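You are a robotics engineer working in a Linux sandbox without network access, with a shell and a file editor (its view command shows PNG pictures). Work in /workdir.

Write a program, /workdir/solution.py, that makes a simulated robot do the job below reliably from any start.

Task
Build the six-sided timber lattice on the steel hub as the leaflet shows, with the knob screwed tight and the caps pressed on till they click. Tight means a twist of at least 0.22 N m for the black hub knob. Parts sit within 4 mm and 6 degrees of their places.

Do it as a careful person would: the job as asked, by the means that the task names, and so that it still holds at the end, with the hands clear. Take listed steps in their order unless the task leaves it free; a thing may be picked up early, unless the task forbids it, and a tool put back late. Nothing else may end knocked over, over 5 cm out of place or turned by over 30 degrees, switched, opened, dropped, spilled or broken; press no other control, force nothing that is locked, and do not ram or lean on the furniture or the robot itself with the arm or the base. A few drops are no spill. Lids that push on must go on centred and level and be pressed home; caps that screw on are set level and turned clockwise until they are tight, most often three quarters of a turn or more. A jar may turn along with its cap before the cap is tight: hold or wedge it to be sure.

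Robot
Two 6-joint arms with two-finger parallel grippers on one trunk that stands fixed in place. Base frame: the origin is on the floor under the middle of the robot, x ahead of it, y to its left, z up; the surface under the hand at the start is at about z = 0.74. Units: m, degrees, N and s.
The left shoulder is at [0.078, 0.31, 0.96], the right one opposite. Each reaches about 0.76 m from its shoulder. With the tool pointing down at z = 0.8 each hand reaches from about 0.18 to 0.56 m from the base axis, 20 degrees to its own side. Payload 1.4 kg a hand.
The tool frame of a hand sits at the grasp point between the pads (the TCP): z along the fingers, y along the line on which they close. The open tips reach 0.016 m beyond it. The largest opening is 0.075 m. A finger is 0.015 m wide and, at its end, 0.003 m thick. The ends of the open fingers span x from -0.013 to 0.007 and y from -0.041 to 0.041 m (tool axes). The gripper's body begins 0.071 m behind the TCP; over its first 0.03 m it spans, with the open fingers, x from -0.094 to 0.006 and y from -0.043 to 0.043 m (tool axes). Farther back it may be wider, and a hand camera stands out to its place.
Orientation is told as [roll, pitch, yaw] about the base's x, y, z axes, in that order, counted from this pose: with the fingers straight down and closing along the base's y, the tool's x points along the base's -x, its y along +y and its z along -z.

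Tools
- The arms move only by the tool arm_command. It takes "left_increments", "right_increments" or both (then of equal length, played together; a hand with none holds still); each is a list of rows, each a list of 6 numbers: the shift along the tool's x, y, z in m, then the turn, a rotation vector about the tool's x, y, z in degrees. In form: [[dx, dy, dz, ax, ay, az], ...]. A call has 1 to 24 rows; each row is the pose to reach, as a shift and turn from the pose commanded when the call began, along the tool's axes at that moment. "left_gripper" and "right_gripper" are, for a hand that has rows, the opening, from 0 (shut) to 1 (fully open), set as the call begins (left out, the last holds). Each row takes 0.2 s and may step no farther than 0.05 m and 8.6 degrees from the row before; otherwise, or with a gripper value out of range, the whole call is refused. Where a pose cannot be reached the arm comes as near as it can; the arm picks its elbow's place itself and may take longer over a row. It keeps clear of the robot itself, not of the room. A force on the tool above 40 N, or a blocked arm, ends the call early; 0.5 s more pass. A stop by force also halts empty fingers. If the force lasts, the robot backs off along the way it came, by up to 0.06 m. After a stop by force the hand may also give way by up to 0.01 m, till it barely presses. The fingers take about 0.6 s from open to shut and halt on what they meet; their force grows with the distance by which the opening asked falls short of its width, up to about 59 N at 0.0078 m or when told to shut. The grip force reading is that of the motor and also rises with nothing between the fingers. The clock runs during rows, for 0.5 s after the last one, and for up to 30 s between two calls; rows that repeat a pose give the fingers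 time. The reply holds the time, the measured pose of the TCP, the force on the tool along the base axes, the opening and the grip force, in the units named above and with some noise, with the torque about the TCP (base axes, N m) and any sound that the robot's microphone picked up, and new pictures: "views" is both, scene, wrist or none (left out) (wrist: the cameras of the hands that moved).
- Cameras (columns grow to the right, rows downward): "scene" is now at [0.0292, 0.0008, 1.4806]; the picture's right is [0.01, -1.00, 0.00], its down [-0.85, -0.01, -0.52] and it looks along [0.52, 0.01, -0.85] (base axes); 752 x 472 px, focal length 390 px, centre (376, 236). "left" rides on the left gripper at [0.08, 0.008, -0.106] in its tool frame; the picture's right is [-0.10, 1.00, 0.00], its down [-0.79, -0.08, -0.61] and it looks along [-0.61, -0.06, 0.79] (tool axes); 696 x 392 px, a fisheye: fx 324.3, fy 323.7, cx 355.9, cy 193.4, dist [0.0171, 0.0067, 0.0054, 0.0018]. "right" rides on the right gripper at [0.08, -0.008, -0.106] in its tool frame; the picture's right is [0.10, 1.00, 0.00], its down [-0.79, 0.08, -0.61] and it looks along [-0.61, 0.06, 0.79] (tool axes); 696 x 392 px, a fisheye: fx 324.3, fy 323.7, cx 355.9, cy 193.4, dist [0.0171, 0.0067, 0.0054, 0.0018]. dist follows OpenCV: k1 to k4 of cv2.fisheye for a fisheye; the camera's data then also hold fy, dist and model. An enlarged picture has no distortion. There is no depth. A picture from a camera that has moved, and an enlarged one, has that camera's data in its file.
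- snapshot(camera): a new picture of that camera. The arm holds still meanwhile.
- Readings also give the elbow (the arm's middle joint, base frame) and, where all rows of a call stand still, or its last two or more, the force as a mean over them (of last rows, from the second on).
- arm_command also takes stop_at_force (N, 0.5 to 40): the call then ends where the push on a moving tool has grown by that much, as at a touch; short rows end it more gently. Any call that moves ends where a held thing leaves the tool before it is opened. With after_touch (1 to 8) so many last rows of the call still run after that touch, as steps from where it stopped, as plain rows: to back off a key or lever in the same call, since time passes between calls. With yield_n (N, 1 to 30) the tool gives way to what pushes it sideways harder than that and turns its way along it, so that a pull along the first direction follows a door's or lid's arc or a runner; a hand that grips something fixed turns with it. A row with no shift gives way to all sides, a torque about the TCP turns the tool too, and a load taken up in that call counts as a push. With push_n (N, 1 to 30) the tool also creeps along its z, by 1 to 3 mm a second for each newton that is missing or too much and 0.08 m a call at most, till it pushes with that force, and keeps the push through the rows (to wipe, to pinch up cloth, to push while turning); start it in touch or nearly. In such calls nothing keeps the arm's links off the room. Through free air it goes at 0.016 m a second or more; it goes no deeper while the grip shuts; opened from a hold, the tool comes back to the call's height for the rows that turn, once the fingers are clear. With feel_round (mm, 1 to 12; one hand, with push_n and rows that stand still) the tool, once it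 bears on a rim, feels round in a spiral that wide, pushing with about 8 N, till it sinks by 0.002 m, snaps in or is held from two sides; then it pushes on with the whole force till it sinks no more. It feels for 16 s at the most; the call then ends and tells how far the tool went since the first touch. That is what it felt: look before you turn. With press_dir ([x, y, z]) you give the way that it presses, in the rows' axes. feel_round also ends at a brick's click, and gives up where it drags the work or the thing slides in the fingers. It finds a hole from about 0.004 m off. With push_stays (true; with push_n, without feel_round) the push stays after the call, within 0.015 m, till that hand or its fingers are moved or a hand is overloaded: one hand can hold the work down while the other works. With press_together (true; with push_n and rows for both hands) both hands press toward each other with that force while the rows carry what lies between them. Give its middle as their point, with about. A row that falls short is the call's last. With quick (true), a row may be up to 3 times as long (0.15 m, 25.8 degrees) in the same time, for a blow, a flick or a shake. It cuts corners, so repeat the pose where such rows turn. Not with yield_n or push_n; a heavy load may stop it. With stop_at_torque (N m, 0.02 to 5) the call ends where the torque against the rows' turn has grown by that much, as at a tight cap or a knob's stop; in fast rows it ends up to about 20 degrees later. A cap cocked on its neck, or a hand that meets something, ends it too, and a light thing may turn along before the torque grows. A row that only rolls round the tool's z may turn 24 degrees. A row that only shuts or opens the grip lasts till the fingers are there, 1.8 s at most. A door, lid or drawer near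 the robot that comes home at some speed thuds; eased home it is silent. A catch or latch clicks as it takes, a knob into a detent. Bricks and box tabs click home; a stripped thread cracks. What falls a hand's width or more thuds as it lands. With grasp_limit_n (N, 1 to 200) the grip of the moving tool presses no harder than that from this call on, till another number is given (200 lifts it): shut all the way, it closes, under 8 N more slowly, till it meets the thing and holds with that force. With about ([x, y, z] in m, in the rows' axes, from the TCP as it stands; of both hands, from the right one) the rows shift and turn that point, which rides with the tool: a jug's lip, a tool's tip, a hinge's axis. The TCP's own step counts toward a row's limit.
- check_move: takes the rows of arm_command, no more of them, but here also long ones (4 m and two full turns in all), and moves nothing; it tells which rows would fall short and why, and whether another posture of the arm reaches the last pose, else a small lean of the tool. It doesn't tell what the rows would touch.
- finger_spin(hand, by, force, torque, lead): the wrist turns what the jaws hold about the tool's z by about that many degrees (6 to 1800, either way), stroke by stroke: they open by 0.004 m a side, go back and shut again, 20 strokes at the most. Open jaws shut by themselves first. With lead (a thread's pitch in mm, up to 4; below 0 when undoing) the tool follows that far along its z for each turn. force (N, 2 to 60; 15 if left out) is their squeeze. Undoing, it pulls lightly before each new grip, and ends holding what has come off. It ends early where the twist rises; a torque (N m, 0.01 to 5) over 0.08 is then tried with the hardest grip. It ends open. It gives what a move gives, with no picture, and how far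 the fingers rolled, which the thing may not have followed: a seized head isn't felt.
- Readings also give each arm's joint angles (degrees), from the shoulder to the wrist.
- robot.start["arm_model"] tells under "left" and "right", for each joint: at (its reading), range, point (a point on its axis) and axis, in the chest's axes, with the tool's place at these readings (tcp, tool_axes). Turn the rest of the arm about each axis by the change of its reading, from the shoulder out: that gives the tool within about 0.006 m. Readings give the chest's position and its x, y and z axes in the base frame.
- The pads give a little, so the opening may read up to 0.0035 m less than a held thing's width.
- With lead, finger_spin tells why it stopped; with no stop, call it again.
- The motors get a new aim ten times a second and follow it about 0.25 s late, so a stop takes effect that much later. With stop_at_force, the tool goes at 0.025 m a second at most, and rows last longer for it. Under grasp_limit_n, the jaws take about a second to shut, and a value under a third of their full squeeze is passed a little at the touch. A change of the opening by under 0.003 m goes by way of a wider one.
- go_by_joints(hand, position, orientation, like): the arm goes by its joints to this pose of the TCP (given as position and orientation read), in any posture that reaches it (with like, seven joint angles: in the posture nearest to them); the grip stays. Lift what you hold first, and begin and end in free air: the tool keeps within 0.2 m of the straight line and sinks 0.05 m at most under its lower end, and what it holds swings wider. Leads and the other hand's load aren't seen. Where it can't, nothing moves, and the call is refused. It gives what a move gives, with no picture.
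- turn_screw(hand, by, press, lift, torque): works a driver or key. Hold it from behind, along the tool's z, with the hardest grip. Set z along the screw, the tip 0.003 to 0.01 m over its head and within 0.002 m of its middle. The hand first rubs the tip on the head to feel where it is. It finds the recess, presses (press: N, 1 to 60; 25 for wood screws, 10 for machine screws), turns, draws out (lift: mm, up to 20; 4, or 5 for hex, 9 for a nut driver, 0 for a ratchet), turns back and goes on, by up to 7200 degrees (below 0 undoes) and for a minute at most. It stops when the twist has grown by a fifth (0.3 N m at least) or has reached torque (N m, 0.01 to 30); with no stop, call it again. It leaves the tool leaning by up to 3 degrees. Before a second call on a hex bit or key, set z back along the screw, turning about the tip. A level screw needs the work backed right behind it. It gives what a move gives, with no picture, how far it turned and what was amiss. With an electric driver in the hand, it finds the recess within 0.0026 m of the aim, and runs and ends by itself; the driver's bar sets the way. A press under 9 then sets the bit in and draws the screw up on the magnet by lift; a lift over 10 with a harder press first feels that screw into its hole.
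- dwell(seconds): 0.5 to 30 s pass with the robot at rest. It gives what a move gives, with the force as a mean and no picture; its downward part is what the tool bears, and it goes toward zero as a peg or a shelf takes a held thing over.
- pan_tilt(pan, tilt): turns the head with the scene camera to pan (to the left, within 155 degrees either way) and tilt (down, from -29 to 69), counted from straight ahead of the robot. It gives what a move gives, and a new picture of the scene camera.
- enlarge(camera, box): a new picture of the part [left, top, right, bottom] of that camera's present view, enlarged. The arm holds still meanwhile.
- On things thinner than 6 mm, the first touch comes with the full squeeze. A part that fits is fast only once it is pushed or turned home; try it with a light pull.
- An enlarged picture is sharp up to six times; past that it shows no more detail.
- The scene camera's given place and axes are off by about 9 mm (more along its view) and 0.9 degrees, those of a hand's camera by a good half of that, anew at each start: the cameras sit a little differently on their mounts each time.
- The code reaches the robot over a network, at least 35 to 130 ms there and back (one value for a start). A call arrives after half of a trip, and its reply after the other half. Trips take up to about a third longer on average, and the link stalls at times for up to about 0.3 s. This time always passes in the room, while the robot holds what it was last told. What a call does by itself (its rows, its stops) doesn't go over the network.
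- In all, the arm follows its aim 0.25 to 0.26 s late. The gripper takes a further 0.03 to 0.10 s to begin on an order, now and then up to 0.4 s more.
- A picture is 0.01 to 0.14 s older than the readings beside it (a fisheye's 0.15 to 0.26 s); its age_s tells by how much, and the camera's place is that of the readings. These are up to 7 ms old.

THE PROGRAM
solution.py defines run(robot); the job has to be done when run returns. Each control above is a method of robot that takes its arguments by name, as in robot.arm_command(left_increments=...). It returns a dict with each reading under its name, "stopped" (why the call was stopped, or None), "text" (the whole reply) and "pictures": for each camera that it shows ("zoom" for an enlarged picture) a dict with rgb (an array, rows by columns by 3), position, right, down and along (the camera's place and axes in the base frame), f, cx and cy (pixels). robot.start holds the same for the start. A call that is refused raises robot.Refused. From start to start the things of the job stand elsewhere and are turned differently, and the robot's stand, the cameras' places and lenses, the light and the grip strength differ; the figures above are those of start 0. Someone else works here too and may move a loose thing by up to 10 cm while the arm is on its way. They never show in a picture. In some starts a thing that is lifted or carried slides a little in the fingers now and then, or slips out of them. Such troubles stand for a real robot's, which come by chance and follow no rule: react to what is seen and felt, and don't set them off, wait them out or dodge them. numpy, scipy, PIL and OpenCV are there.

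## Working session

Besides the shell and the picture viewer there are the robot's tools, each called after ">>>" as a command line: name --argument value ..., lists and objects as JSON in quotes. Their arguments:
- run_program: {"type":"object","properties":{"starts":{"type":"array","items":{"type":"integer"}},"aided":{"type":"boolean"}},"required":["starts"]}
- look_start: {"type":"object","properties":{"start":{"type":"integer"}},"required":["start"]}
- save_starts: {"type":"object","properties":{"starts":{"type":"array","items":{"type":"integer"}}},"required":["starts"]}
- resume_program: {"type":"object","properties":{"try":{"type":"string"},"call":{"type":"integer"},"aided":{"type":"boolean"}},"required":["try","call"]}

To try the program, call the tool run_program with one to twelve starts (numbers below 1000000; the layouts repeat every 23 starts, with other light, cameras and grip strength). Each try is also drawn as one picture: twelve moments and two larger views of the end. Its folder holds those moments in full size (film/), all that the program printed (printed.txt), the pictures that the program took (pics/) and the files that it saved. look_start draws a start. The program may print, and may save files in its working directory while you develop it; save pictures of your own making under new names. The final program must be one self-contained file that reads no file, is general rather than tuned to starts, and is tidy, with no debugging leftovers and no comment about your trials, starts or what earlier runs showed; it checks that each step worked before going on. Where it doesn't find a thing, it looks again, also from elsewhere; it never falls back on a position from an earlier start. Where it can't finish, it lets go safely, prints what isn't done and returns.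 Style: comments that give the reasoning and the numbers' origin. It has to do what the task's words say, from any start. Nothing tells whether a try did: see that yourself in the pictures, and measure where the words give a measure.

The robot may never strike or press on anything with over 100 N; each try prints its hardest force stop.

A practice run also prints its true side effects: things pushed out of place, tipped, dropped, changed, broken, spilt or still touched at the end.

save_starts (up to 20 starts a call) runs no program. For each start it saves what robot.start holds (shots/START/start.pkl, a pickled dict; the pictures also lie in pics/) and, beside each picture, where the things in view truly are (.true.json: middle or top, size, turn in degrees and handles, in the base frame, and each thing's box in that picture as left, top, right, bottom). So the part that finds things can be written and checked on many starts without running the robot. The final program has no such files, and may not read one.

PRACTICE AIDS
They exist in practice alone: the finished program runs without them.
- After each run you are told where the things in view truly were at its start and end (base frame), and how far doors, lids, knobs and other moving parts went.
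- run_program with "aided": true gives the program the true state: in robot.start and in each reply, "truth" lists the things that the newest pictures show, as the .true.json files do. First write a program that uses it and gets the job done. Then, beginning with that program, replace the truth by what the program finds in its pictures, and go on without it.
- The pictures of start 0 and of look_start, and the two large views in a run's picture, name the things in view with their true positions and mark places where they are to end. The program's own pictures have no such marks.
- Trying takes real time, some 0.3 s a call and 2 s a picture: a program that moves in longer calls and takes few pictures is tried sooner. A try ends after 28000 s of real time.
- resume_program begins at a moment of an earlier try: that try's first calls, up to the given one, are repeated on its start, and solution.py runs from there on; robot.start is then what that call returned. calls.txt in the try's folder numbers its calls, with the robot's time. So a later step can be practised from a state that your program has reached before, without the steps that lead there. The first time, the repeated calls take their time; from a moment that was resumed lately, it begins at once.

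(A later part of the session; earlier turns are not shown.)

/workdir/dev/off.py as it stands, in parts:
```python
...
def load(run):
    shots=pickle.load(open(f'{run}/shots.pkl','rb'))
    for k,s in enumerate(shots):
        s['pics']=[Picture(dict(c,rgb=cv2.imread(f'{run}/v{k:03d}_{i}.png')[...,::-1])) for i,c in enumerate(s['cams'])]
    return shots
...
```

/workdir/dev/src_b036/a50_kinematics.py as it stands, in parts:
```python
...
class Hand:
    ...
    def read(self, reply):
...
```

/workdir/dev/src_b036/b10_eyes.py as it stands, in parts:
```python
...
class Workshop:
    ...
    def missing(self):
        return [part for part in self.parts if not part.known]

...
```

```bash
cd /workdir; cat dev/harness.py dev/main.py dev/rp.py; ls runs/036_start119/*.pkl
```

```text
# ---- development harness
import pickle,time,sys,os,traceback,io
np.set_printoptions(precision=1,suppress=True,linewidth=200,floatmode='fixed')
class _P(pickle.Pickler):
    def persistent_id(s,o):
        if isinstance(o,Kind): return ('kind',(list(KINDS)+FINGERS+list(ROLLED)).index(o))
        if isinstance(o,type) and o.__name__ in globals() and globals()[o.__name__] is o and o.__module__ in('<run_path>','__main__','lib','builtins_') : return ('cls',o.__name__)
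        if o is _G.get('robot'): return ('robot',0)
        if getattr(o,'__name__','')=='call' and hasattr(o,'__self__'): return ('call',0)
        if isinstance(o,Sight): return ('none',0)
class _U(pickle.Unpickler):
    def persistent_load(s,p):
        return {'kind':lambda:(list(KINDS)+FINGERS+list(ROLLED))[p[1]],'cls':lambda:globals()[p[1]],'robot':lambda:_G.get('robot'),'call':lambda:None,'none':lambda:None}[p[0]]()
_G={'robot':object(),'n':0,'pics':0,'err':[]}
def dump(job,name):
    p=job.bench.picture;keep=p.colour,p.hues,p.tones;p.colour=p.hues=p.tones=None
    def red(o): return (object.__new__,(type(o),),o.__dict__)
    class PP(_P):
        def reducer_override(s,o):
            if not isinstance(o,type) and globals().get(type(o).__name__) is type(o) and hasattr(o,'__dict__'): return (np.ndarray.__new__.__self__ and __import__('copyreg')._reconstructor,(type(o),object,None),o.__dict__)
            return NotImplemented
    with open(name,'wb') as f: PP(f).dump(job)
    p.colour,p.hues,p.tones=keep
def load(name):
    job=_U(open(name,'rb')).load()
    for a in job.arms: a.call=job.call
    if not hasattr(job,'plate'): job.plate=Frame(job.belief,np.eye(4));job.clicks=0
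    if not hasattr(job,'random'):
        job.random=np.random.default_rng(0)
        for c,n,h in [(job.head,'scene',job.head_hues)]+[(a.camera,a.name,a.bench) for a in job.arms]: c.__class__=Camera;c.name=n;c.hues=h
        for p in job.parts: p.strayed=False
        for q in job.seats: q.tolerance=np.clip(q.travel/4,2.5*MM,5*MM)
    return job
LOG=open('log.txt','w') if os.path.basename(os.getcwd())!='dev' else sys.stdout
def say(*a): print('[%d]'%_G['n'],*a,file=LOG,flush=True)
def mmdeg(T): return step_of(T)/spread(1,1)
_call=Workshop.call
def call(self,name,**kw):
    r=_call(self,name,**kw);_G['n']+=1;_G['t']=r.get('time',_G.get('t'))
    if 'truth' in r: _G['truth']=r['truth']
    if _G['n']==_G.get('halt'): raise Halt
    ex=[l for l in r['text'].split('\n') if not l.startswith(('time','left_','right_','chest','head pan')) and 'joints allow' not in l]
    if _G.get('v') and name!='enlarge':
        for h in ('left','right'):
            if h+'_increments' in kw or kw.get('hand')==h: say('    .',h[0],len(kw.get(h+'_increments',[])),'op %.1f ff %.0f'%(r[h+'_opening']*1e3,r[h+'_finger_force']),'F',r[h+'_wrist_force'],'M',r[h+'_torque'],'pos',np.array(r[h+'_position'])*1e3,'t',r['time'])
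    if _G.get('tw') is not None and name=='arm_command': _G['tw'].append(r[_G['twh']+'_torque'][2])
    if ex and name!='enlarge': say('  >',name,' | '.join(ex)[:400])
    return r
Workshop.call=call
_follow=Arm.follow
def follow(self,readings,wait=2,free=True,**kw):
    q0=self.linkage.angles(self.reading);r=_follow(self,readings,wait,free,**kw)
    _G['err'].append((self.name,free,wait,len(readings),self.load,q0,self.linkage.angles(readings[-1]),self.linkage.angles(self.reading),(self.reading-readings[-1])[:3,3],self.linkage.angles(readings[max(-3,-len(readings))])))
    return r
Arm.follow=follow
def shot(job,sight,good,tag,things=None):
    im=np.ascontiguousarray(sight.picture.colour[...,::-1]).astype(np.uint8);im=(255*(im/255.)**.7).astype(np.uint8)
    for t,o in sight.outlines(list(sight.visible(job.known() if job else things)),sight.camera.belief.x).items():
        for p in o.pixel[::2]: cv2.circle(im,tuple(int(a) for a in np.round(p*16)),10,(0,255,0) if t in good else (0,0,255),-1,cv2.LINE_AA,4)
    cv2.putText(im,'%d %s'%(_G['n'],tag),(5,20),0,.6,(0,255,255),2);cv2.imwrite('s%04d%s.jpg'%(_G['n'],'' if job else 'i'),im)
_see=Workshop.see
def see(self,arm,reply=None,*a,**kw):
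    h=arm.held;l0=h.local if h else None;T0=arm.pose;hub0=self.hub.pose;t0=time.process_time()
    good=_see(self,arm,reply,*a,**kw);shot(self,self.sight,good,arm.name)
    rel=lambda T,H:inverse(H)@T
    say('  see',' '.join('%s%d'%(t.kind.name[0].upper() if t is h else t.kind.name[0],o.quality*100) for t,o in good.items()),'| arm',(arm.pose-T0)[:3,3]*1e3,'hub',(self.hub.pose-hub0)[:2,3]*1e3,*(('held',mmdeg(inverse(l0)@h.local)) if h else ()),'%.1fs'%(time.process_time()-t0))
    return good
Workshop.see=see
def safe(f,*a,**k):
    try: f and f(*a,**k)
    except (Halt,Setback): raise
    except Exception: say('HOOKERR',traceback.format_exc()[-300:])
def hook(cls,name,before=None,after=None):
    old=getattr(cls,name)
    def new(self,*a,**k):
        safe(before,self,*a,**k)
        r=old(self,*a,**k)
        safe(after,self,r,*a,**k)
        return r
    setattr(cls,name,new)
def kname(p): return p.kind.name+('' if p.kind.upright is p.kind else '~%d'%p.kind.upright.lies.index(p.kind))
def tell(self,move,what=''):
    p=move.part
    say('MOVE',move.action,kname(p),self.parts.index(p),move.arm.name,'seat %d'%move.seat.number if move.seat else 'to %s'%(move.place[:2,3]*1e3),*(('push',move.push[0].kind.name,move.push[0].pose[:2,3]*1e3,'->',move.push[3][:2,3]*1e3) if move.push else ()),'from',p.pose[:3,3]*1e3,'lean %.0f'%(lean_of(p.pose)/DEG),'tilt %.0f'%(np.arccos(np.clip(-(p.pose@move.grasp)[2,2],-1,1))/DEG),'at',move.grasp[:3,3]*1e3,'w %.0f cost %.1f t %s'%(move.width*1e3,move.cost,_G['t']))
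def off(self,tag,move): say(' ',tag,'off',mmdeg(inverse(self.seat_pose(move))@move.part.pose),'F',move.arm.force,'op %.1f'%(move.arm.opening*1e3))
hook(Fitter,'approach',tell)
hook(Fitter,'line_up',None,lambda s,r,m:off(s,'lined',m))
hook(Fitter,'slide_on',None,lambda s,r,m:off(s,'slid',m))
hook(Fitter,'release',None,lambda s,r,m:off(s,'after',m))
hook(Arm,'press',None,lambda s,r,tool,force,stir=0,**k:say('  press',force,stir,'dz %.1f'%((s.pose-tool)[2,3]*1e3),'F',s.force))
hook(Fitter,'turn_knob',lambda s,m:_G.update(tw=[],twh=m.arm.name,tk=(inverse(s.hub.pose)@m.part.pose)),
     lambda s,r,m:(say('  knob z %.1f stroke %.0f twist %.2f'%(_G['tk'][2,3]*1e3,s.stroke(m,heading(_G['tk']),_G['tk'][2,3])/DEG,r),np.round(np.array(_G['tw'])*100).astype(int),'F',m.arm.force,'hub',mmdeg(s.hub.pose)[[0,1,5]]),_G.update(tw=None)))
def skews(s): return np.array([wrap(heading(q.part.local)-heading(q.local))/DEG for q in s.seats if q.kind is SPOKE and q.part])
hook(Job,'look_round',None,lambda s,r:say('ROUND step',s.due(),'missing',[(s.parts.index(p),p.kind.name) for p in s.missing()],'hub',mmdeg(s.hub.pose)[[0,1,5]],'skews',skews(s)))
hook(Job,'step',lambda s,*a,**k:dump(s,'state_%d.pkl'%_G['n']))
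hook(Job,'recover',lambda s:(dump(s,'state_%d.pkl'%_G['n']),say('RECOVER',s.move.part.kind.name,'held',bool(s.move.arm.held),'op %.1f'%(s.move.arm.opening*1e3),'at',s.move.part.pose[:3,3]*1e3)))
hook(Workshop,'lose',lambda s,p:say('  lose',p.kind.name,s.parts.index(p),p.pose[:3,3]*1e3))
hook(Sight,'identify',None,lambda s,r,p,place:_G['n']>26 and _ident(s,r,p,place))
def _ident(s,r,p,place):
    say('  identify',s.camera.name,kname(p),r,place[:3,3]*1e3,*((mmdeg(p.pose),) if r else ()))
    s.things=s.things+[p]*r;shot(None,s,[p],'id',s.things)
_si=Setback.__init__
Setback.__init__=lambda s,*a:(_si(s,*a),say('SETBACK',*a))[0]
def begin(robot,state=None):
    _G['robot']=robot
    if not state: return Job(robot)
    job=load(state);_G['n']=int(state.split('_')[-1][:-4])
    robot.start.setdefault('pictures',{}).update(pickle.load(open('/workdir/shots/0/start.pkl','rb'))['pictures']);_G['t']=0
    return job
class Halt(Exception): pass
def whole(job):
    try:
        try: job.build()
        finally: dump(job,'state_%d.pkl'%_G['n']);job.leave()
    except Halt: pass
    except Exception: say(traceback.format_exc());print(traceback.format_exc()[-200:])
    import resource
    print('calls',_G['n'],'t',_G.get('t'),'cpu %.0f'%time.process_time(),'MB',resource.getrusage(0).ru_maxrss//1024,'seated',len(job.lattice())-1,'skews',skews(job),job.faults()[:3])
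    for q in job.seats:
        if q.part: say('END',q.kind.name,q.number,mmdeg(inverse(q.local)@q.part.local),q.part.pose[:3,3]*1e3)
def run(robot):
    whole(begin(robot))
import sys
_a=sys.argv;__name__='rp'
exec(open('fake.py').read().split('def main')[0])
import st;st.dump=lambda *a:None
_f=Arm.follow
def follow(s,readings,*a,**k):
    j,room=s.linkage.solve(np.array(readings));i=room.argmin()
    print('   follow',s.name,len(readings),'end',readings[-1][:3,3]*1e3,np.round(j[-1]/DEG).astype(int),'minroom %.0f at %d'%(room[i]/DEG,i),np.round(j[i]/DEG).astype(int) if room[i]<5*DEG else '')
    return _f(s,readings,*a,**k)
Arm.follow=follow
_G['t']=0
def rp(run,n):
    import re
    fs=sorted(int(re.findall(r'state_(\d+)',f)[0]) for f in glob.glob(f'../runs/{run}/state_*.pkl'));n=max(k for k in fs if k<=n)
    job=load(f'../runs/{run}/state_{n}.pkl');_G['n']=n;job.robot=Fake(job,0)
    print('state',n,[(a.name,np.round(a.joints/DEG).astype(int)) for a in job.arms]);return job
def pic(run,n,cam):
    import json
    from PIL import Image
    fs=sorted(glob.glob(f'../runs/{run}/pics/*_{cam}.png'),key=lambda f:abs(int(os.path.basename(f).split('_')[0])-n));print(fs[0])
    d=json.load(open(fs[0][:-4]+'.json'));d['rgb']=np.array(Image.open(fs[0]).convert('RGB'));return d
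def pic_at(run,arm):
    import json
    from PIL import Image
    want=(arm.reading@arm.camera.anchor)[:3,3]
    f=min(glob.glob(f'../runs/{run}/pics/*_{arm.name}.json'),key=lambda f:norm(np.array(json.load(open(f))['position'])-want))
    d=json.load(open(f));print(f,norm(np.array(d['position'])-want));d['rgb']=np.array(Image.open(f[:-5]+'.png').convert('RGB'));return d
_j=Outline.judge
def judge(s,place,slack):
    _j(s,place,slack)
    if _G.get('j'):
        hit = ramp(s.trust, 0, 0.5) * ramp(np.abs(s.misfit()) / max(1, slack * s.scale), 1.6, 0.8)
        tells = s.weight[:, None] * (s.across[:, :3] @ place[:3, :2]) ** 2;tells += 0.02 * tells.sum(1, keepdims=True)
        print('   judge',s.kind.name,len(s),'q',np.round(hit@tells/tells.sum(0)*100),'detail %.2f'%s.detail,'share %.2f scale %.1f'%(s.share,s.scale));_G['o']=s,hit,tells
Outline.judge=judge
def show_hits(sight,box=None,k=3):
    s,hit,tells=_G['o'];im=cv2.resize(np.ascontiguousarray(sight.picture.colour[...,::-1]).astype(np.uint8),None,fx=k,fy=k,interpolation=cv2.INTER_CUBIC);im=(255*(im/255.)**.7).astype(np.uint8)
    for p,h,t in zip(s.pixel,hit,tells[:,0]/tells[:,0].sum()): cv2.circle(im,tuple(int(a) for a in np.round(((p+.5)*k-.5)*16)),int(16+600*t),(0,int(255*h),int(255*(1-h))),1,cv2.LINE_AA,4)
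    if box: im=im[box[1]*k:box[3]*k,box[0]*k:box[2]*k]
    cv2.imwrite('/tmp/m.png',im)
runs/036_start119/state_118.pkl
runs/036_start119/state_138.pkl
runs/036_start119/state_158.pkl
runs/036_start119/state_179.pkl
runs/036_start119/state_192.pkl
runs/036_start119/state_228.pkl
runs/036_start119/state_239.pkl
runs/036_start119/state_261.pkl
runs/036_start119/state_274.pkl
runs/036_start119/state_298.pkl
runs/036_start119/state_40.pkl
runs/036_start119/state_453.pkl
runs/036_start119/state_470.pkl
runs/036_start119/state_496.pkl
runs/036_start119/state_50.pkl
runs/036_start119/state_523.pkl
runs/036_start119/state_541.pkl
runs/036_start119/state_560.pkl
runs/036_start119/state_572.pkl
runs/036_start119/state_597.pkl
runs/036_start119/state_618.pkl
runs/036_start119/state_63.pkl
runs/036_start119/state_636.pkl
runs/036_start119/state_653.pkl
runs/036_start119/state_673.pkl
runs/036_start119/state_692.pkl
runs/036_start119/state_717.pkl
runs/036_start119/state_75.pkl
runs/036_start119/state_87.pkl
runs/036_start119/state_99.pkl
```

```bash
cd /workdir; for r in runs/036_*; do echo $r; grep -h 'ROUND step [34]' $r/log.txt | sed 's/missing.*hub//' ; done; grep -A45 'MOVE mount knob' runs/036_start119/log.txt | cut -c1-220 | grep -v '  see' ; grep 'knob z' runs/036_start119/log.txt | tail -4 | cut -c1-260
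```

```text
runs/036_start116
[241] ROUND step 3  [370.9 -41.0 -20.2] skews [-0.3 -0.6 -1.0 -0.6 -1.1 -0.8]
[412] ROUND step 4  [370.7 -40.1 -21.6] skews [0.9 0.3 0.7 0.9 1.7 1.5]
runs/036_start117
[259] ROUND step 3  [369.8 -38.3 -19.7] skews [-1.5 -1.1 -1.0 -0.9 -0.5 -0.8]
[442] ROUND step 4  [369.2 -38.7 -21.4] skews [1.1 1.3 1.2 1.0 1.6 1.5]
runs/036_start118
[264] ROUND step 3  [369.7 100.7  30.4] skews [-0.8 -0.8 -1.4 -1.3 -1.2 -0.9]
[442] ROUND step 4  [369.2 100.0  27.9] skews [ 1.0  0.9 -0.2  0.3  0.4  0.6]
runs/036_start119
[261] ROUND step 3  [422.9  39.0  19.8] skews [-0.3 -0.6 -0.9 -0.7 -0.8 -1.0]
[453] ROUND step 4  [422.9  38.6  18.1] skews [1.3 1.0 1.3 1.0 0.5 1.4]
runs/036_start120
[270] ROUND step 3  [370.7  59.6  29.5] skews [-1.0 -0.5 -1.0 -1.0 -0.9 -0.4]
[443] ROUND step 4  [370.9  59.4  28.3] skews [0.7 0.8 0.6 0.4 0.4 0.6]
runs/036_start121
[309] ROUND step 3  [370.9  39.8  20.0] skews [-0.8 -0.9 -0.9 -0.8 -1.1 -1.0]
[500] ROUND step 4  [370.4  39.6  19.3] skews [0.2 0.3 0.3 0.8 0.6 0.1]
runs/036_start122
[256] ROUND step 3  [370.7  99.4  19.4] skews [-0.8  0.1 -1.0 -1.0 -1.8 -0.7]
[311] ROUND step 3  [370.9  99.5  19.4] skews [-0.8  0.1 -1.0 -0.9 -1.5 -0.7]
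[484] ROUND step 4  [369.8  99.8  18.1] skews [0.1 1.0 0.8 1.1 0.7 1.3]
runs/036_start123
[225] ROUND step 3  [381.9  98.8  80.0] skews [-0.8 -0.9 -0.8 -0.8 -0.9 -0.7]
[399] ROUND step 4  [381.5  98.8  78.9] skews [0.7 0.8 1.0 1.3 0.6 0.8]
runs/036_start124
[280] ROUND step 3  [371.0 -60.7  50.3] skews [-0.5 -0.5 -0.3 -0.6 -0.8 -0.6]
[480] ROUND step 4  [370.5 -61.4  48.7] skews [1.4 1.3 1.1 1.3 1.6 1.5]
runs/036_start125
[297] ROUND step 3  [373.6 -59.9 -20.2] skews [-0.9 -1.3 -0.9 -1.0 -1.1 -1.3]
[494] ROUND step 4  [373.2 -59.3 -22.0] skews [0.9 0.2 1.1 1.4 1.6 1.2]
runs/036_start126
[245] ROUND step 3  [370.8 101.1  80.0] skews [-0.8 -1.4 -0.6 -1.3 -0.8 -1.0]
[449] ROUND step 4  [370.2 100.6  79.0] skews [0.4 0.4 0.1 0.3 0.7 0.4]
[508] ROUND step 4  [370.0 100.6  78.5] skews [1.1 0.8 0.7 0.8 1.2 1.0]
runs/036_start92
[328] ROUND step 3  [415.7  20.8  20.3] skews [-0.5 -0.8 -1.1 -0.6 -0.9 -0.5]
[550] ROUND step 4  [413.9  19.9  16.4] skews [1.2 0.7 0.6 1.2 1.2 1.1]
[274] MOVE mount knob 7 left seat 0 from [384.3 291.0 740.0] lean 0 tilt 0 at [-3.0  0.0 24.0] w 41 cost 0.6 t 606.7
[288]   lined off [-0.4 -0.0 16.1  0.1  0.2 -0.1] F [-4.9  4.6 -0.6] op 37.2
[290]   press 4 0 dz -0.4 F [ 0.2 -0.4  3.6]
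[292]   slid off [ 0.1  0.2  7.0 -0.0 -0.3 -0.0] F [-0.4  0.0 -1.3] op 37.2
[293]   press 10.0 0 dz 0.1 F [-0.7  0.0  8.9]
[294]   knob z 34.5 stroke 50 twist 0.00 [-1  7] F [-1.6  1.3  8.4] hub [422.7  39.2  19.9]
[298]   after off [ -0.6   0.9  10.0  -0.7  -0.4 -51.2] F [ 0.8 -1.5  0.6] op 51.5
[298] MOVE screw knob 7 left seat 0 from [424.0  39.6 777.5] lean 1 tilt 1 at [ 3.0 -0.0 24.0] w 41 cost 0.0 t 662.7
[305]   press 10.0 0 dz -0.7 F [0.0 0.1 9.9]
[307]   knob z 37.0 stroke 180 twist 0.00 [-1  3  5] F [ 3.3 -2.8 10.0] hub [422.7  38.9  19.9]
[314]   press 10.0 0 dz -1.7 F [-2.5  2.0  9.2]
[316]   knob z 34.8 stroke 180 twist 0.00 [1 7 4] F [ 5.4 -3.2  9.5] hub [422.5  38.6  19.9]
[324]   press 10.0 0 dz -2.3 F [-0.2  0.2  9.7]
[326]   knob z 34.0 stroke 180 twist 0.00 [-1  4  7] F [ 2.6 -1.5 10.1] hub [422.6  38.7  19.9]
[332]   press 10.0 0 dz -1.8 F [-2.2  0.2  9.3]
[334]   knob z 33.3 stroke 180 twist 0.00 [0 6 6] F [ 3.4 -1.3  7.8] hub [422.5  38.7  19.9]
[340]   press 10.0 0 dz -2.3 F [ 1.6 -1.4  9.4]
[342]   knob z 32.6 stroke 180 twist 0.00 [-3  7  4] F [ 3.8 -2.2  8.2] hub [422.6  38.7  20.0]
[349]   press 10.0 0 dz -1.1 F [-3.3  2.1  8.8]
[351]   knob z 32.1 stroke 180 twist 0.00 [5 3 5] F [ 4.7 -2.8  9.2] hub [422.5  38.7  19.8]
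[357]   press 10.0 0 dz -0.8 F [ 2.5 -1.5  9.3]
[359]   knob z 31.5 stroke 180 twist 0.00 [-2  3  1] F [-1.7  0.3  9.2] hub [422.5  38.6  19.9]
[365]   press 10.0 0 dz -1.1 F [ 1.6 -1.2  9.3]
[367]   knob z 30.7 stroke 185 twist 0.00 [3 5 7] F [ 0.7 -0.9  7.6] hub [422.5  38.6  19.8]
[373]   press 10.0 0 dz -0.7 F [-0.6  0.1  9.1]
[375]   knob z 30.1 stroke 180 twist 0.00 [-4  4  6] F [ 2.6 -1.6  9.1] hub [422.4  38.5  19.8]
[381]   press 10.0 0 dz 0.5 F [-0.9  1.0 10.1]
[383]   knob z 29.5 stroke 180 twist 0.00 [7 8 0] F [-0.9  0.6  7.8] hub [422.3  38.4  19.7]
[375]   knob z 30.1 stroke 180 twist 0.00 [-4  4  6] F [ 2.6 -1.6  9.1] hub [422.4  38.5  19.8]
[383]   knob z 29.5 stroke 180 twist 0.00 [7 8 0] F [-0.9  0.6  7.8] hub [422.3  38.4  19.7]
[414]   knob z 28.9 stroke 180 twist 0.00 [ 4 10 11 13 11  8 10  4  9  5  4  3  4  1  4 -1 -2  2 -1  4  0  0  3 -1  1] F [ 0.7  0.0 27.3] hub [422.4  38.5  19.7]
[446]   knob z 28.4 stroke 180 twist 1.00 [-2 12  6  5  9  5  6  3  4  1  6  4  1 12  8  4 13  3  6 27 28 29 35 34 49 46 59] F [-1.0  0.7 27.5] hub [422.2  38.4  19.6]
```

```bash
cd /workdir; grep -E 'MOVE|lined|slid|after' runs/036_start119/log.txt | head -50 | cut -c1-200; cat runs/036_start119/printed.txt | cut -c1-300
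```

```text
[40] MOVE rake lath 12 right to [ 513.3 -454.3] from [ 551.2 -467.2  740.0] lean 0 tilt 24 at [ 30.0 -21.5  19.3] w 0 cost 1.5 t 62.0
[50] MOVE carry lath 8 right to [ 376.9 -246.4] from [371.6 -17.0 740.0] lean 0 tilt 0 at [ 0.0  0.0 17.5] w 24 cost 2.7 t 84.2
[63] MOVE carry lath 9 right to [ 396.4 -435.8] from [ 448.4 -110.0  740.0] lean 0 tilt 0 at [ 0.0  0.0 17.5] w 24 cost 5.0 t 121.4
[75] MOVE carry cap 14 left to [321.6 239.5] from [339.2 151.9 740.0] lean 0 tilt 0 at [ 0.0  0.0 18.5] w 19 cost 0.8 t 152.5
[87] MOVE carry hub 0 left to [423.9  40.0] from [514.3  55.4 740.0] lean 0 tilt 24 at [-1.2  4.3 42.7] w 8 cost 0.7 t 181.2
[99] MOVE mount spoke 5 left seat 2 from [561.9 217.0 740.0] lean 0 tilt 24 at [-10.5  -0.0  25.3] w 22 cost 1.0 t 205.1
[110]   lined off [-0.2  0.4 17.8 -0.0  0.0 -0.1] F [-0.1 -0.4 -1.4] op 21.3
[114]   slid off [-0.4  0.2  0.1 -0.0 -0.1 -0.0] F [ 0.6  0.0 -0.6] op 21.3
[118]   after off [-0.9 -0.2 -0.1 -0.0 -0.0 -0.1] F [-2.0  0.4  0.3] op 35.4
[118] MOVE mount spoke 3 left seat 1 from [447.6 315.9 740.0] lean 0 tilt 12 at [-12.7  -0.0  25.0] w 22 cost 0.5 t 247.2
[130]   lined off [ 0.4 -0.4 18.3 -0.0  0.0  0.0] F [-0.8  0.0 -1.3] op 21.1
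[134]   slid off [-0.0 -0.7 -0.3 -0.1  0.1  0.1] F [-1.3  1.0 -0.1] op 21.1
[138]   after off [ 0.1 -0.2 -0.1  0.0  0.1  0.2] F [ 0.1 -1.2 -0.3] op 35.3
[138] MOVE mount spoke 2 left seat 4 from [412.6 401.2 740.0] lean 0 tilt 12 at [-17.3   0.0  25.0] w 22 cost 0.5 t 285.0
[150]   lined off [-0.4  1.0 18.8  0.0 -0.1  0.2] F [ 4.0 -5.0 -1.1] op 21.3
[154]   slid off [ 1.3 -0.2 -1.2  0.1 -0.1  0.1] F [-0.7  1.1  0.0] op 21.2
[158]   after off [ 0.1  0.1  0.2  0.0 -0.1  0.0] F [-6.3  5.5 -0.2] op 35.1
[158] MOVE mount spoke 1 left seat 3 from [477.8 555.5 740.0] lean 0 tilt 12 at [-12.7  -0.0  25.0] w 22 cost 1.3 t 324.4
[171]   lined off [ 0.1  0.2 18.2 -0.1  0.2 -0.1] F [ 0.0 -0.8 -1.1] op 21.3
[175]   slid off [ 0.6  0.5  0.7  0.3 -0.1  0.1] F [-1.1  0.6 -0.1] op 21.3
[179]   after off [ 0.0  0.1 -0.0  0.0  0.0  0.0] F [-3.3  5.1 -0.1] op 35.4
[179] MOVE carry spoke 4 right to [383.4 299.6] from [674.4 -25.9 740.0] lean 0 tilt 54 at [50.5 -8.8 46.7] w 8 cost 10.8 t 370.0
[192] MOVE mount spoke 4 left seat 0 from [383.7 298.7 740.0] lean 0 tilt 12 at [-17.3   0.0  25.0] w 22 cost 0.7 t 406.6
[208]   lined off [-0.0  0.7 17.5  0.1  0.1  0.0] F [ 3.8 -1.4 -1.7] op 21.6
[220]   lined off [-0.6  0.5 18.3  0.2  0.2  0.2] F [-8.1  4.2 -0.7] op 21.6
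[224]   slid off [ 1.2  0.4 -0.2 -0.1 -0.3  0.3] F [-2.0  0.7 -0.3] op 21.6
[228]   after off [ 0.6  0.0  0.1 -0.0 -0.0  0.4] F [ 2.6 -0.2 -0.1] op 36.2
[228] MOVE carry spoke 6 left to [515.6 314.6] from [728.7 378.0 740.0] lean 0 tilt 46 at [56.0 -6.9 47.8] w 8 cost 10.0 t 493.0
[239] MOVE mount spoke 6 left seat 5 from [517.5 316.1 740.0] lean 0 tilt 24 at [-19.5   0.0  25.3] w 22 cost 0.8 t 523.6
[249]   lined off [ 0.3  0.2 18.9 -0.0 -0.1 -0.1] F [ 3.6 -3.0 -0.5] op 21.1
[253]   slid off [ 1.3  0.5  0.5  0.3 -0.1  0.0] F [-1.2  1.5 -0.5] op 21.1
[257]   after off [ 0.0  0.1 -0.1  0.0  0.1 -0.1] F [-0.3  0.2  0.2] op 35.2
[261] MOVE carry knob 7 right to [383.2 291.5] from [ 579.6 -125.1  740.0] lean 0 tilt 46 at [-5.5 -9.5 23.8] w 41 cost 9.0 t 572.6
[274] MOVE mount knob 7 left seat 0 from [384.3 291.0 740.0] lean 0 tilt 0 at [-3.0  0.0 24.0] w 41 cost 0.6 t 606.7
[288]   lined off [-0.4 -0.0 16.1  0.1  0.2 -0.1] F [-4.9  4.6 -0.6] op 37.2
[292]   slid off [ 0.1  0.2  7.0 -0.0 -0.3 -0.0] F [-0.4  0.0 -1.3] op 37.2
[298]   after off [ -0.6   0.9  10.0  -0.7  -0.4 -51.2] F [ 0.8 -1.5  0.6] op 51.5
[298] MOVE screw knob 7 left seat 0 from [424.0  39.6 777.5] lean 1 tilt 1 at [ 3.0 -0.0 24.0] w 41 cost 0.0 t 662.7
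[453] MOVE mount lath 9 right seat 4 from [ 397.0 -436.8  740.0] lean 0 tilt 12 at [-2.3  0.0 18.5] w 24 cost 0.2 t 964.9
[462]   lined off [ 0.6  0.1 34.5  0.0 -0.2  0.0] F [ 2.5  0.5 -0.1] op 22.5
[466]   slid off [-0.1  0.3  2.0 -0.1  0.2 -0.1] F [-2.7 -1.6  0.0] op 22.5
[470]   after off [ 0.4  0.2  0.0  0.0  0.0 -0.1] F [-2.2 -1.4 -0.6] op 36.5
[470] MOVE mount lath 8 left seat 0 from [ 377.4 -246.8  740.0] lean 0 tilt 36 at [-36.5   0.0  18.3] w 24 cost 2.4 t 999.6
[487]   lined off [-0.5  1.2 34.2 -0.1 -0.0  0.3] F [ 0.8  1.3 -0.4] op 22.5
[492]   slid off [-1.2 -0.1  1.1  1.0 -0.3 -0.2] F [ 0.6  0.8 -0.1] op 22.5
[496]   after off [-0.1  0.2  0.1  0.0 -0.0 -0.3] F [ 0.1 -0.2  0.5] op 37.0
[496] MOVE mount lath 11 right seat 2 from [ 568.6 -275.9  740.0] lean 0 tilt 0 at [15.0 -0.0 17.5] w 24 cost 4.8 t 1058.4
[511]   lined off [ 0.8 -1.0 34.3 -0.1 -0.1  0.0] F [-2.8 -4.6  0.2] op 22.7
[515]   slid off [ 0.4  0.1  0.7 -0.1 -0.0 -0.1] F [ 0.9  0.7 -0.2] op 22.7
[519]   after off [ 0.2  0.1  0.1 -0.0  0.1  0.1] F [-3.2 -5.1 -0.3] op 36.9
calls 717 t 1505.3 cpu 82 MB 254 seated 19 skews [1.9 1.8 1.6 1.4 1.0 1.5] ['a cap seems to be over 4 mm off its place']
```

```bash
cd /workdir; ls shots/0 shots/0/pics; python3 -c "
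import json
d=json.load(open('shots/0/pics/000_scene.true.json'))
print(json.dumps(d)[:1500])"; tail -5 runs/036_start119/calls.txt | cut -c1-200
```

```text
shots/0:
pics
start.pkl

shots/0/pics:
000_left.json
000_left.png
000_left.true.json
000_right.json
000_right.png
000_right.true.json
000_scene.json
000_scene.png
000_scene.true.json
{"time_s": 0.0, "things": [{"name": "steel hub", "centre": [0.461, -0.095, 0.76], "size": [0.1, 0.1, 0.041], "yaw": -84.0, "tilt": 0, "foot_top_z": [0.74, 0.781], "box": [406, 222, 446, 265]}, {"name": "dark spoke", "centre": [0.339, 0.239, 0.77], "size": [0.142, 0.022, 0.06], "yaw": -99.0, "tilt": 0, "foot_top_z": [0.74, 0.799], "box": [228, 278, 302, 305]}, {"name": "dark spoke", "centre": [0.431, 0.28, 0.77], "size": [0.142, 0.022, 0.06], "yaw": -78.0, "tilt": 0, "foot_top_z": [0.74, 0.799], "box": [217, 234, 289, 262]}, {"name": "dark spoke", "centre": [0.593, 0.428, 0.77], "size": [0.142, 0.022, 0.06], "yaw": 87.0, "tilt": 0, "foot_top_z": [0.74, 0.799], "box": [171, 175, 235, 198]}, {"name": "dark spoke", "centre": [0.518, 0.06, 0.77], "size": [0.142, 0.022, 0.06], "yaw": 179.0, "tilt": 0, "foot_top_z": [0.74, 0.799], "box": [351, 189, 366, 249]}, {"name": "dark spoke", "centre": [0.819, 0.215, 0.77], "size": [0.142, 0.022, 0.06], "yaw": -145.0, "tilt": 0, "foot_top_z": [0.74, 0.799], "box": [289, 102, 323, 145]}, {"name": "dark spoke", "centre": [0.457, 0.43, 0.77], "size": [0.142, 0.022, 0.06], "yaw": -129.0, "tilt": 0, "foot_top_z": [0.74, 0.799], "box": [162, 216, 214, 264]}, {"name": "pale lath", "centre": [0.427, -0.362, 0.745], "size": [0.173, 0.024, 0.011], "yaw": -74.0, "tilt": 0, "foot_top_z": [0.74, 0.751], "box": [521, 244, 597, 272]}, {"name": "pale lath", "centre": [0.672, -0.326, 0.745], "size": [0.173, 0.024, 0.011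], "yaw": -44.0, "tilt": 0, "foot_top_z"
713 1495.6 s arm_command
714 1501.1 s arm_command
715 1504.2 s arm_command
716 1505.3 s pan_tilt
717 1505.4 s enlarge
```

View /workdir/runs/036_start119/film.png

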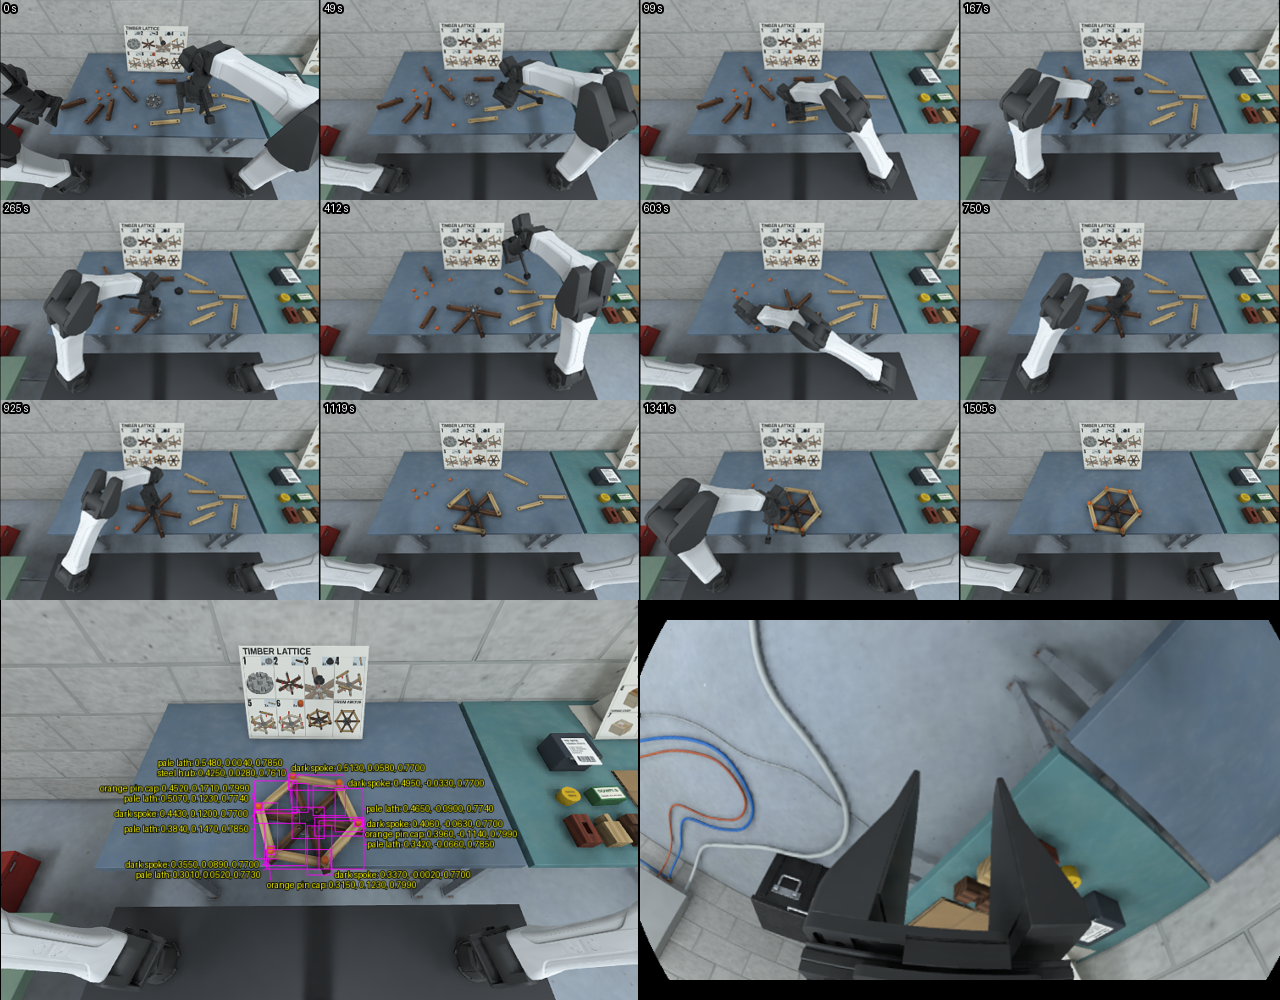

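```bash
cd /workdir; python3 - <<'E'
import glob,re,numpy as np
rows=[]
for r in sorted(glob.glob('runs/*/log.txt')):
    L=open(r).read()
    def g(step,last):
        m=re.findall(r'ROUND step %s missing.*hub \[(.*?)\] skews \[(.*?)\]'%step,L)
        m=[x for x in m if len(x[1].split())==6]
        if not m: return None
        x=m[-1 if last else 0];return float(x[0].split()[2]),np.array(x[1].split(),float)
    a,b,c=g(3,1),g(4,0),g('None',1)
    if a and b: rows.append((r[5:8],a[1].mean(),b[1].mean(),c[1].mean() if c else np.nan,b[0]-a[0]))
import collections
d=collections.defaultdict(list)
for x in rows:d[x[0]].append(x[1:])
np.set_printoptions(precision=2,suppress=True)
for k,v in d.items(): v=np.array(v);print(k,len(v),'pre,post,end,hubturn',np.nanmedian(v,0),np.nanstd(v,0))
v=np.array([x[1:] for x in rows if x[0]>='026']);v=v[~np.isnan(v).any(1)&(abs(v[:,3])<5)]
print(np.corrcoef(v.T))
E
```

```text
022 4 pre,post,end,hubturn [ 0.07  1.31  1.25 -1.25] [0.14 0.31 0.3  0.27]
026 12 pre,post,end,hubturn [-0.81  0.68  1.01 -1.  ] [0.17 0.45 0.49 0.71]
033 12 pre,post,end,hubturn [-0.84  0.91  1.18 -1.25] [0.09 0.26 0.28 1.31]
034 12 pre,post,end,hubturn [-0.86  0.92  1.27 -1.25] [0.12 0.17 0.18 0.82]
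035 11 pre,post,end,hubturn [-0.87  0.88  1.27 -1.5 ] [0.13 0.24 0.23 0.34]
036 12 pre,post,end,hubturn [-0.81  0.93  1.17 -1.5 ] [0.15 0.32 0.27 0.81]
[[ 1.    0.24  0.12  0.01]
 [ 0.24  1.    0.91 -0.5 ]
 [ 0.12  0.91  1.   -0.46]
 [ 0.01 -0.5  -0.46  1.  ]]
```

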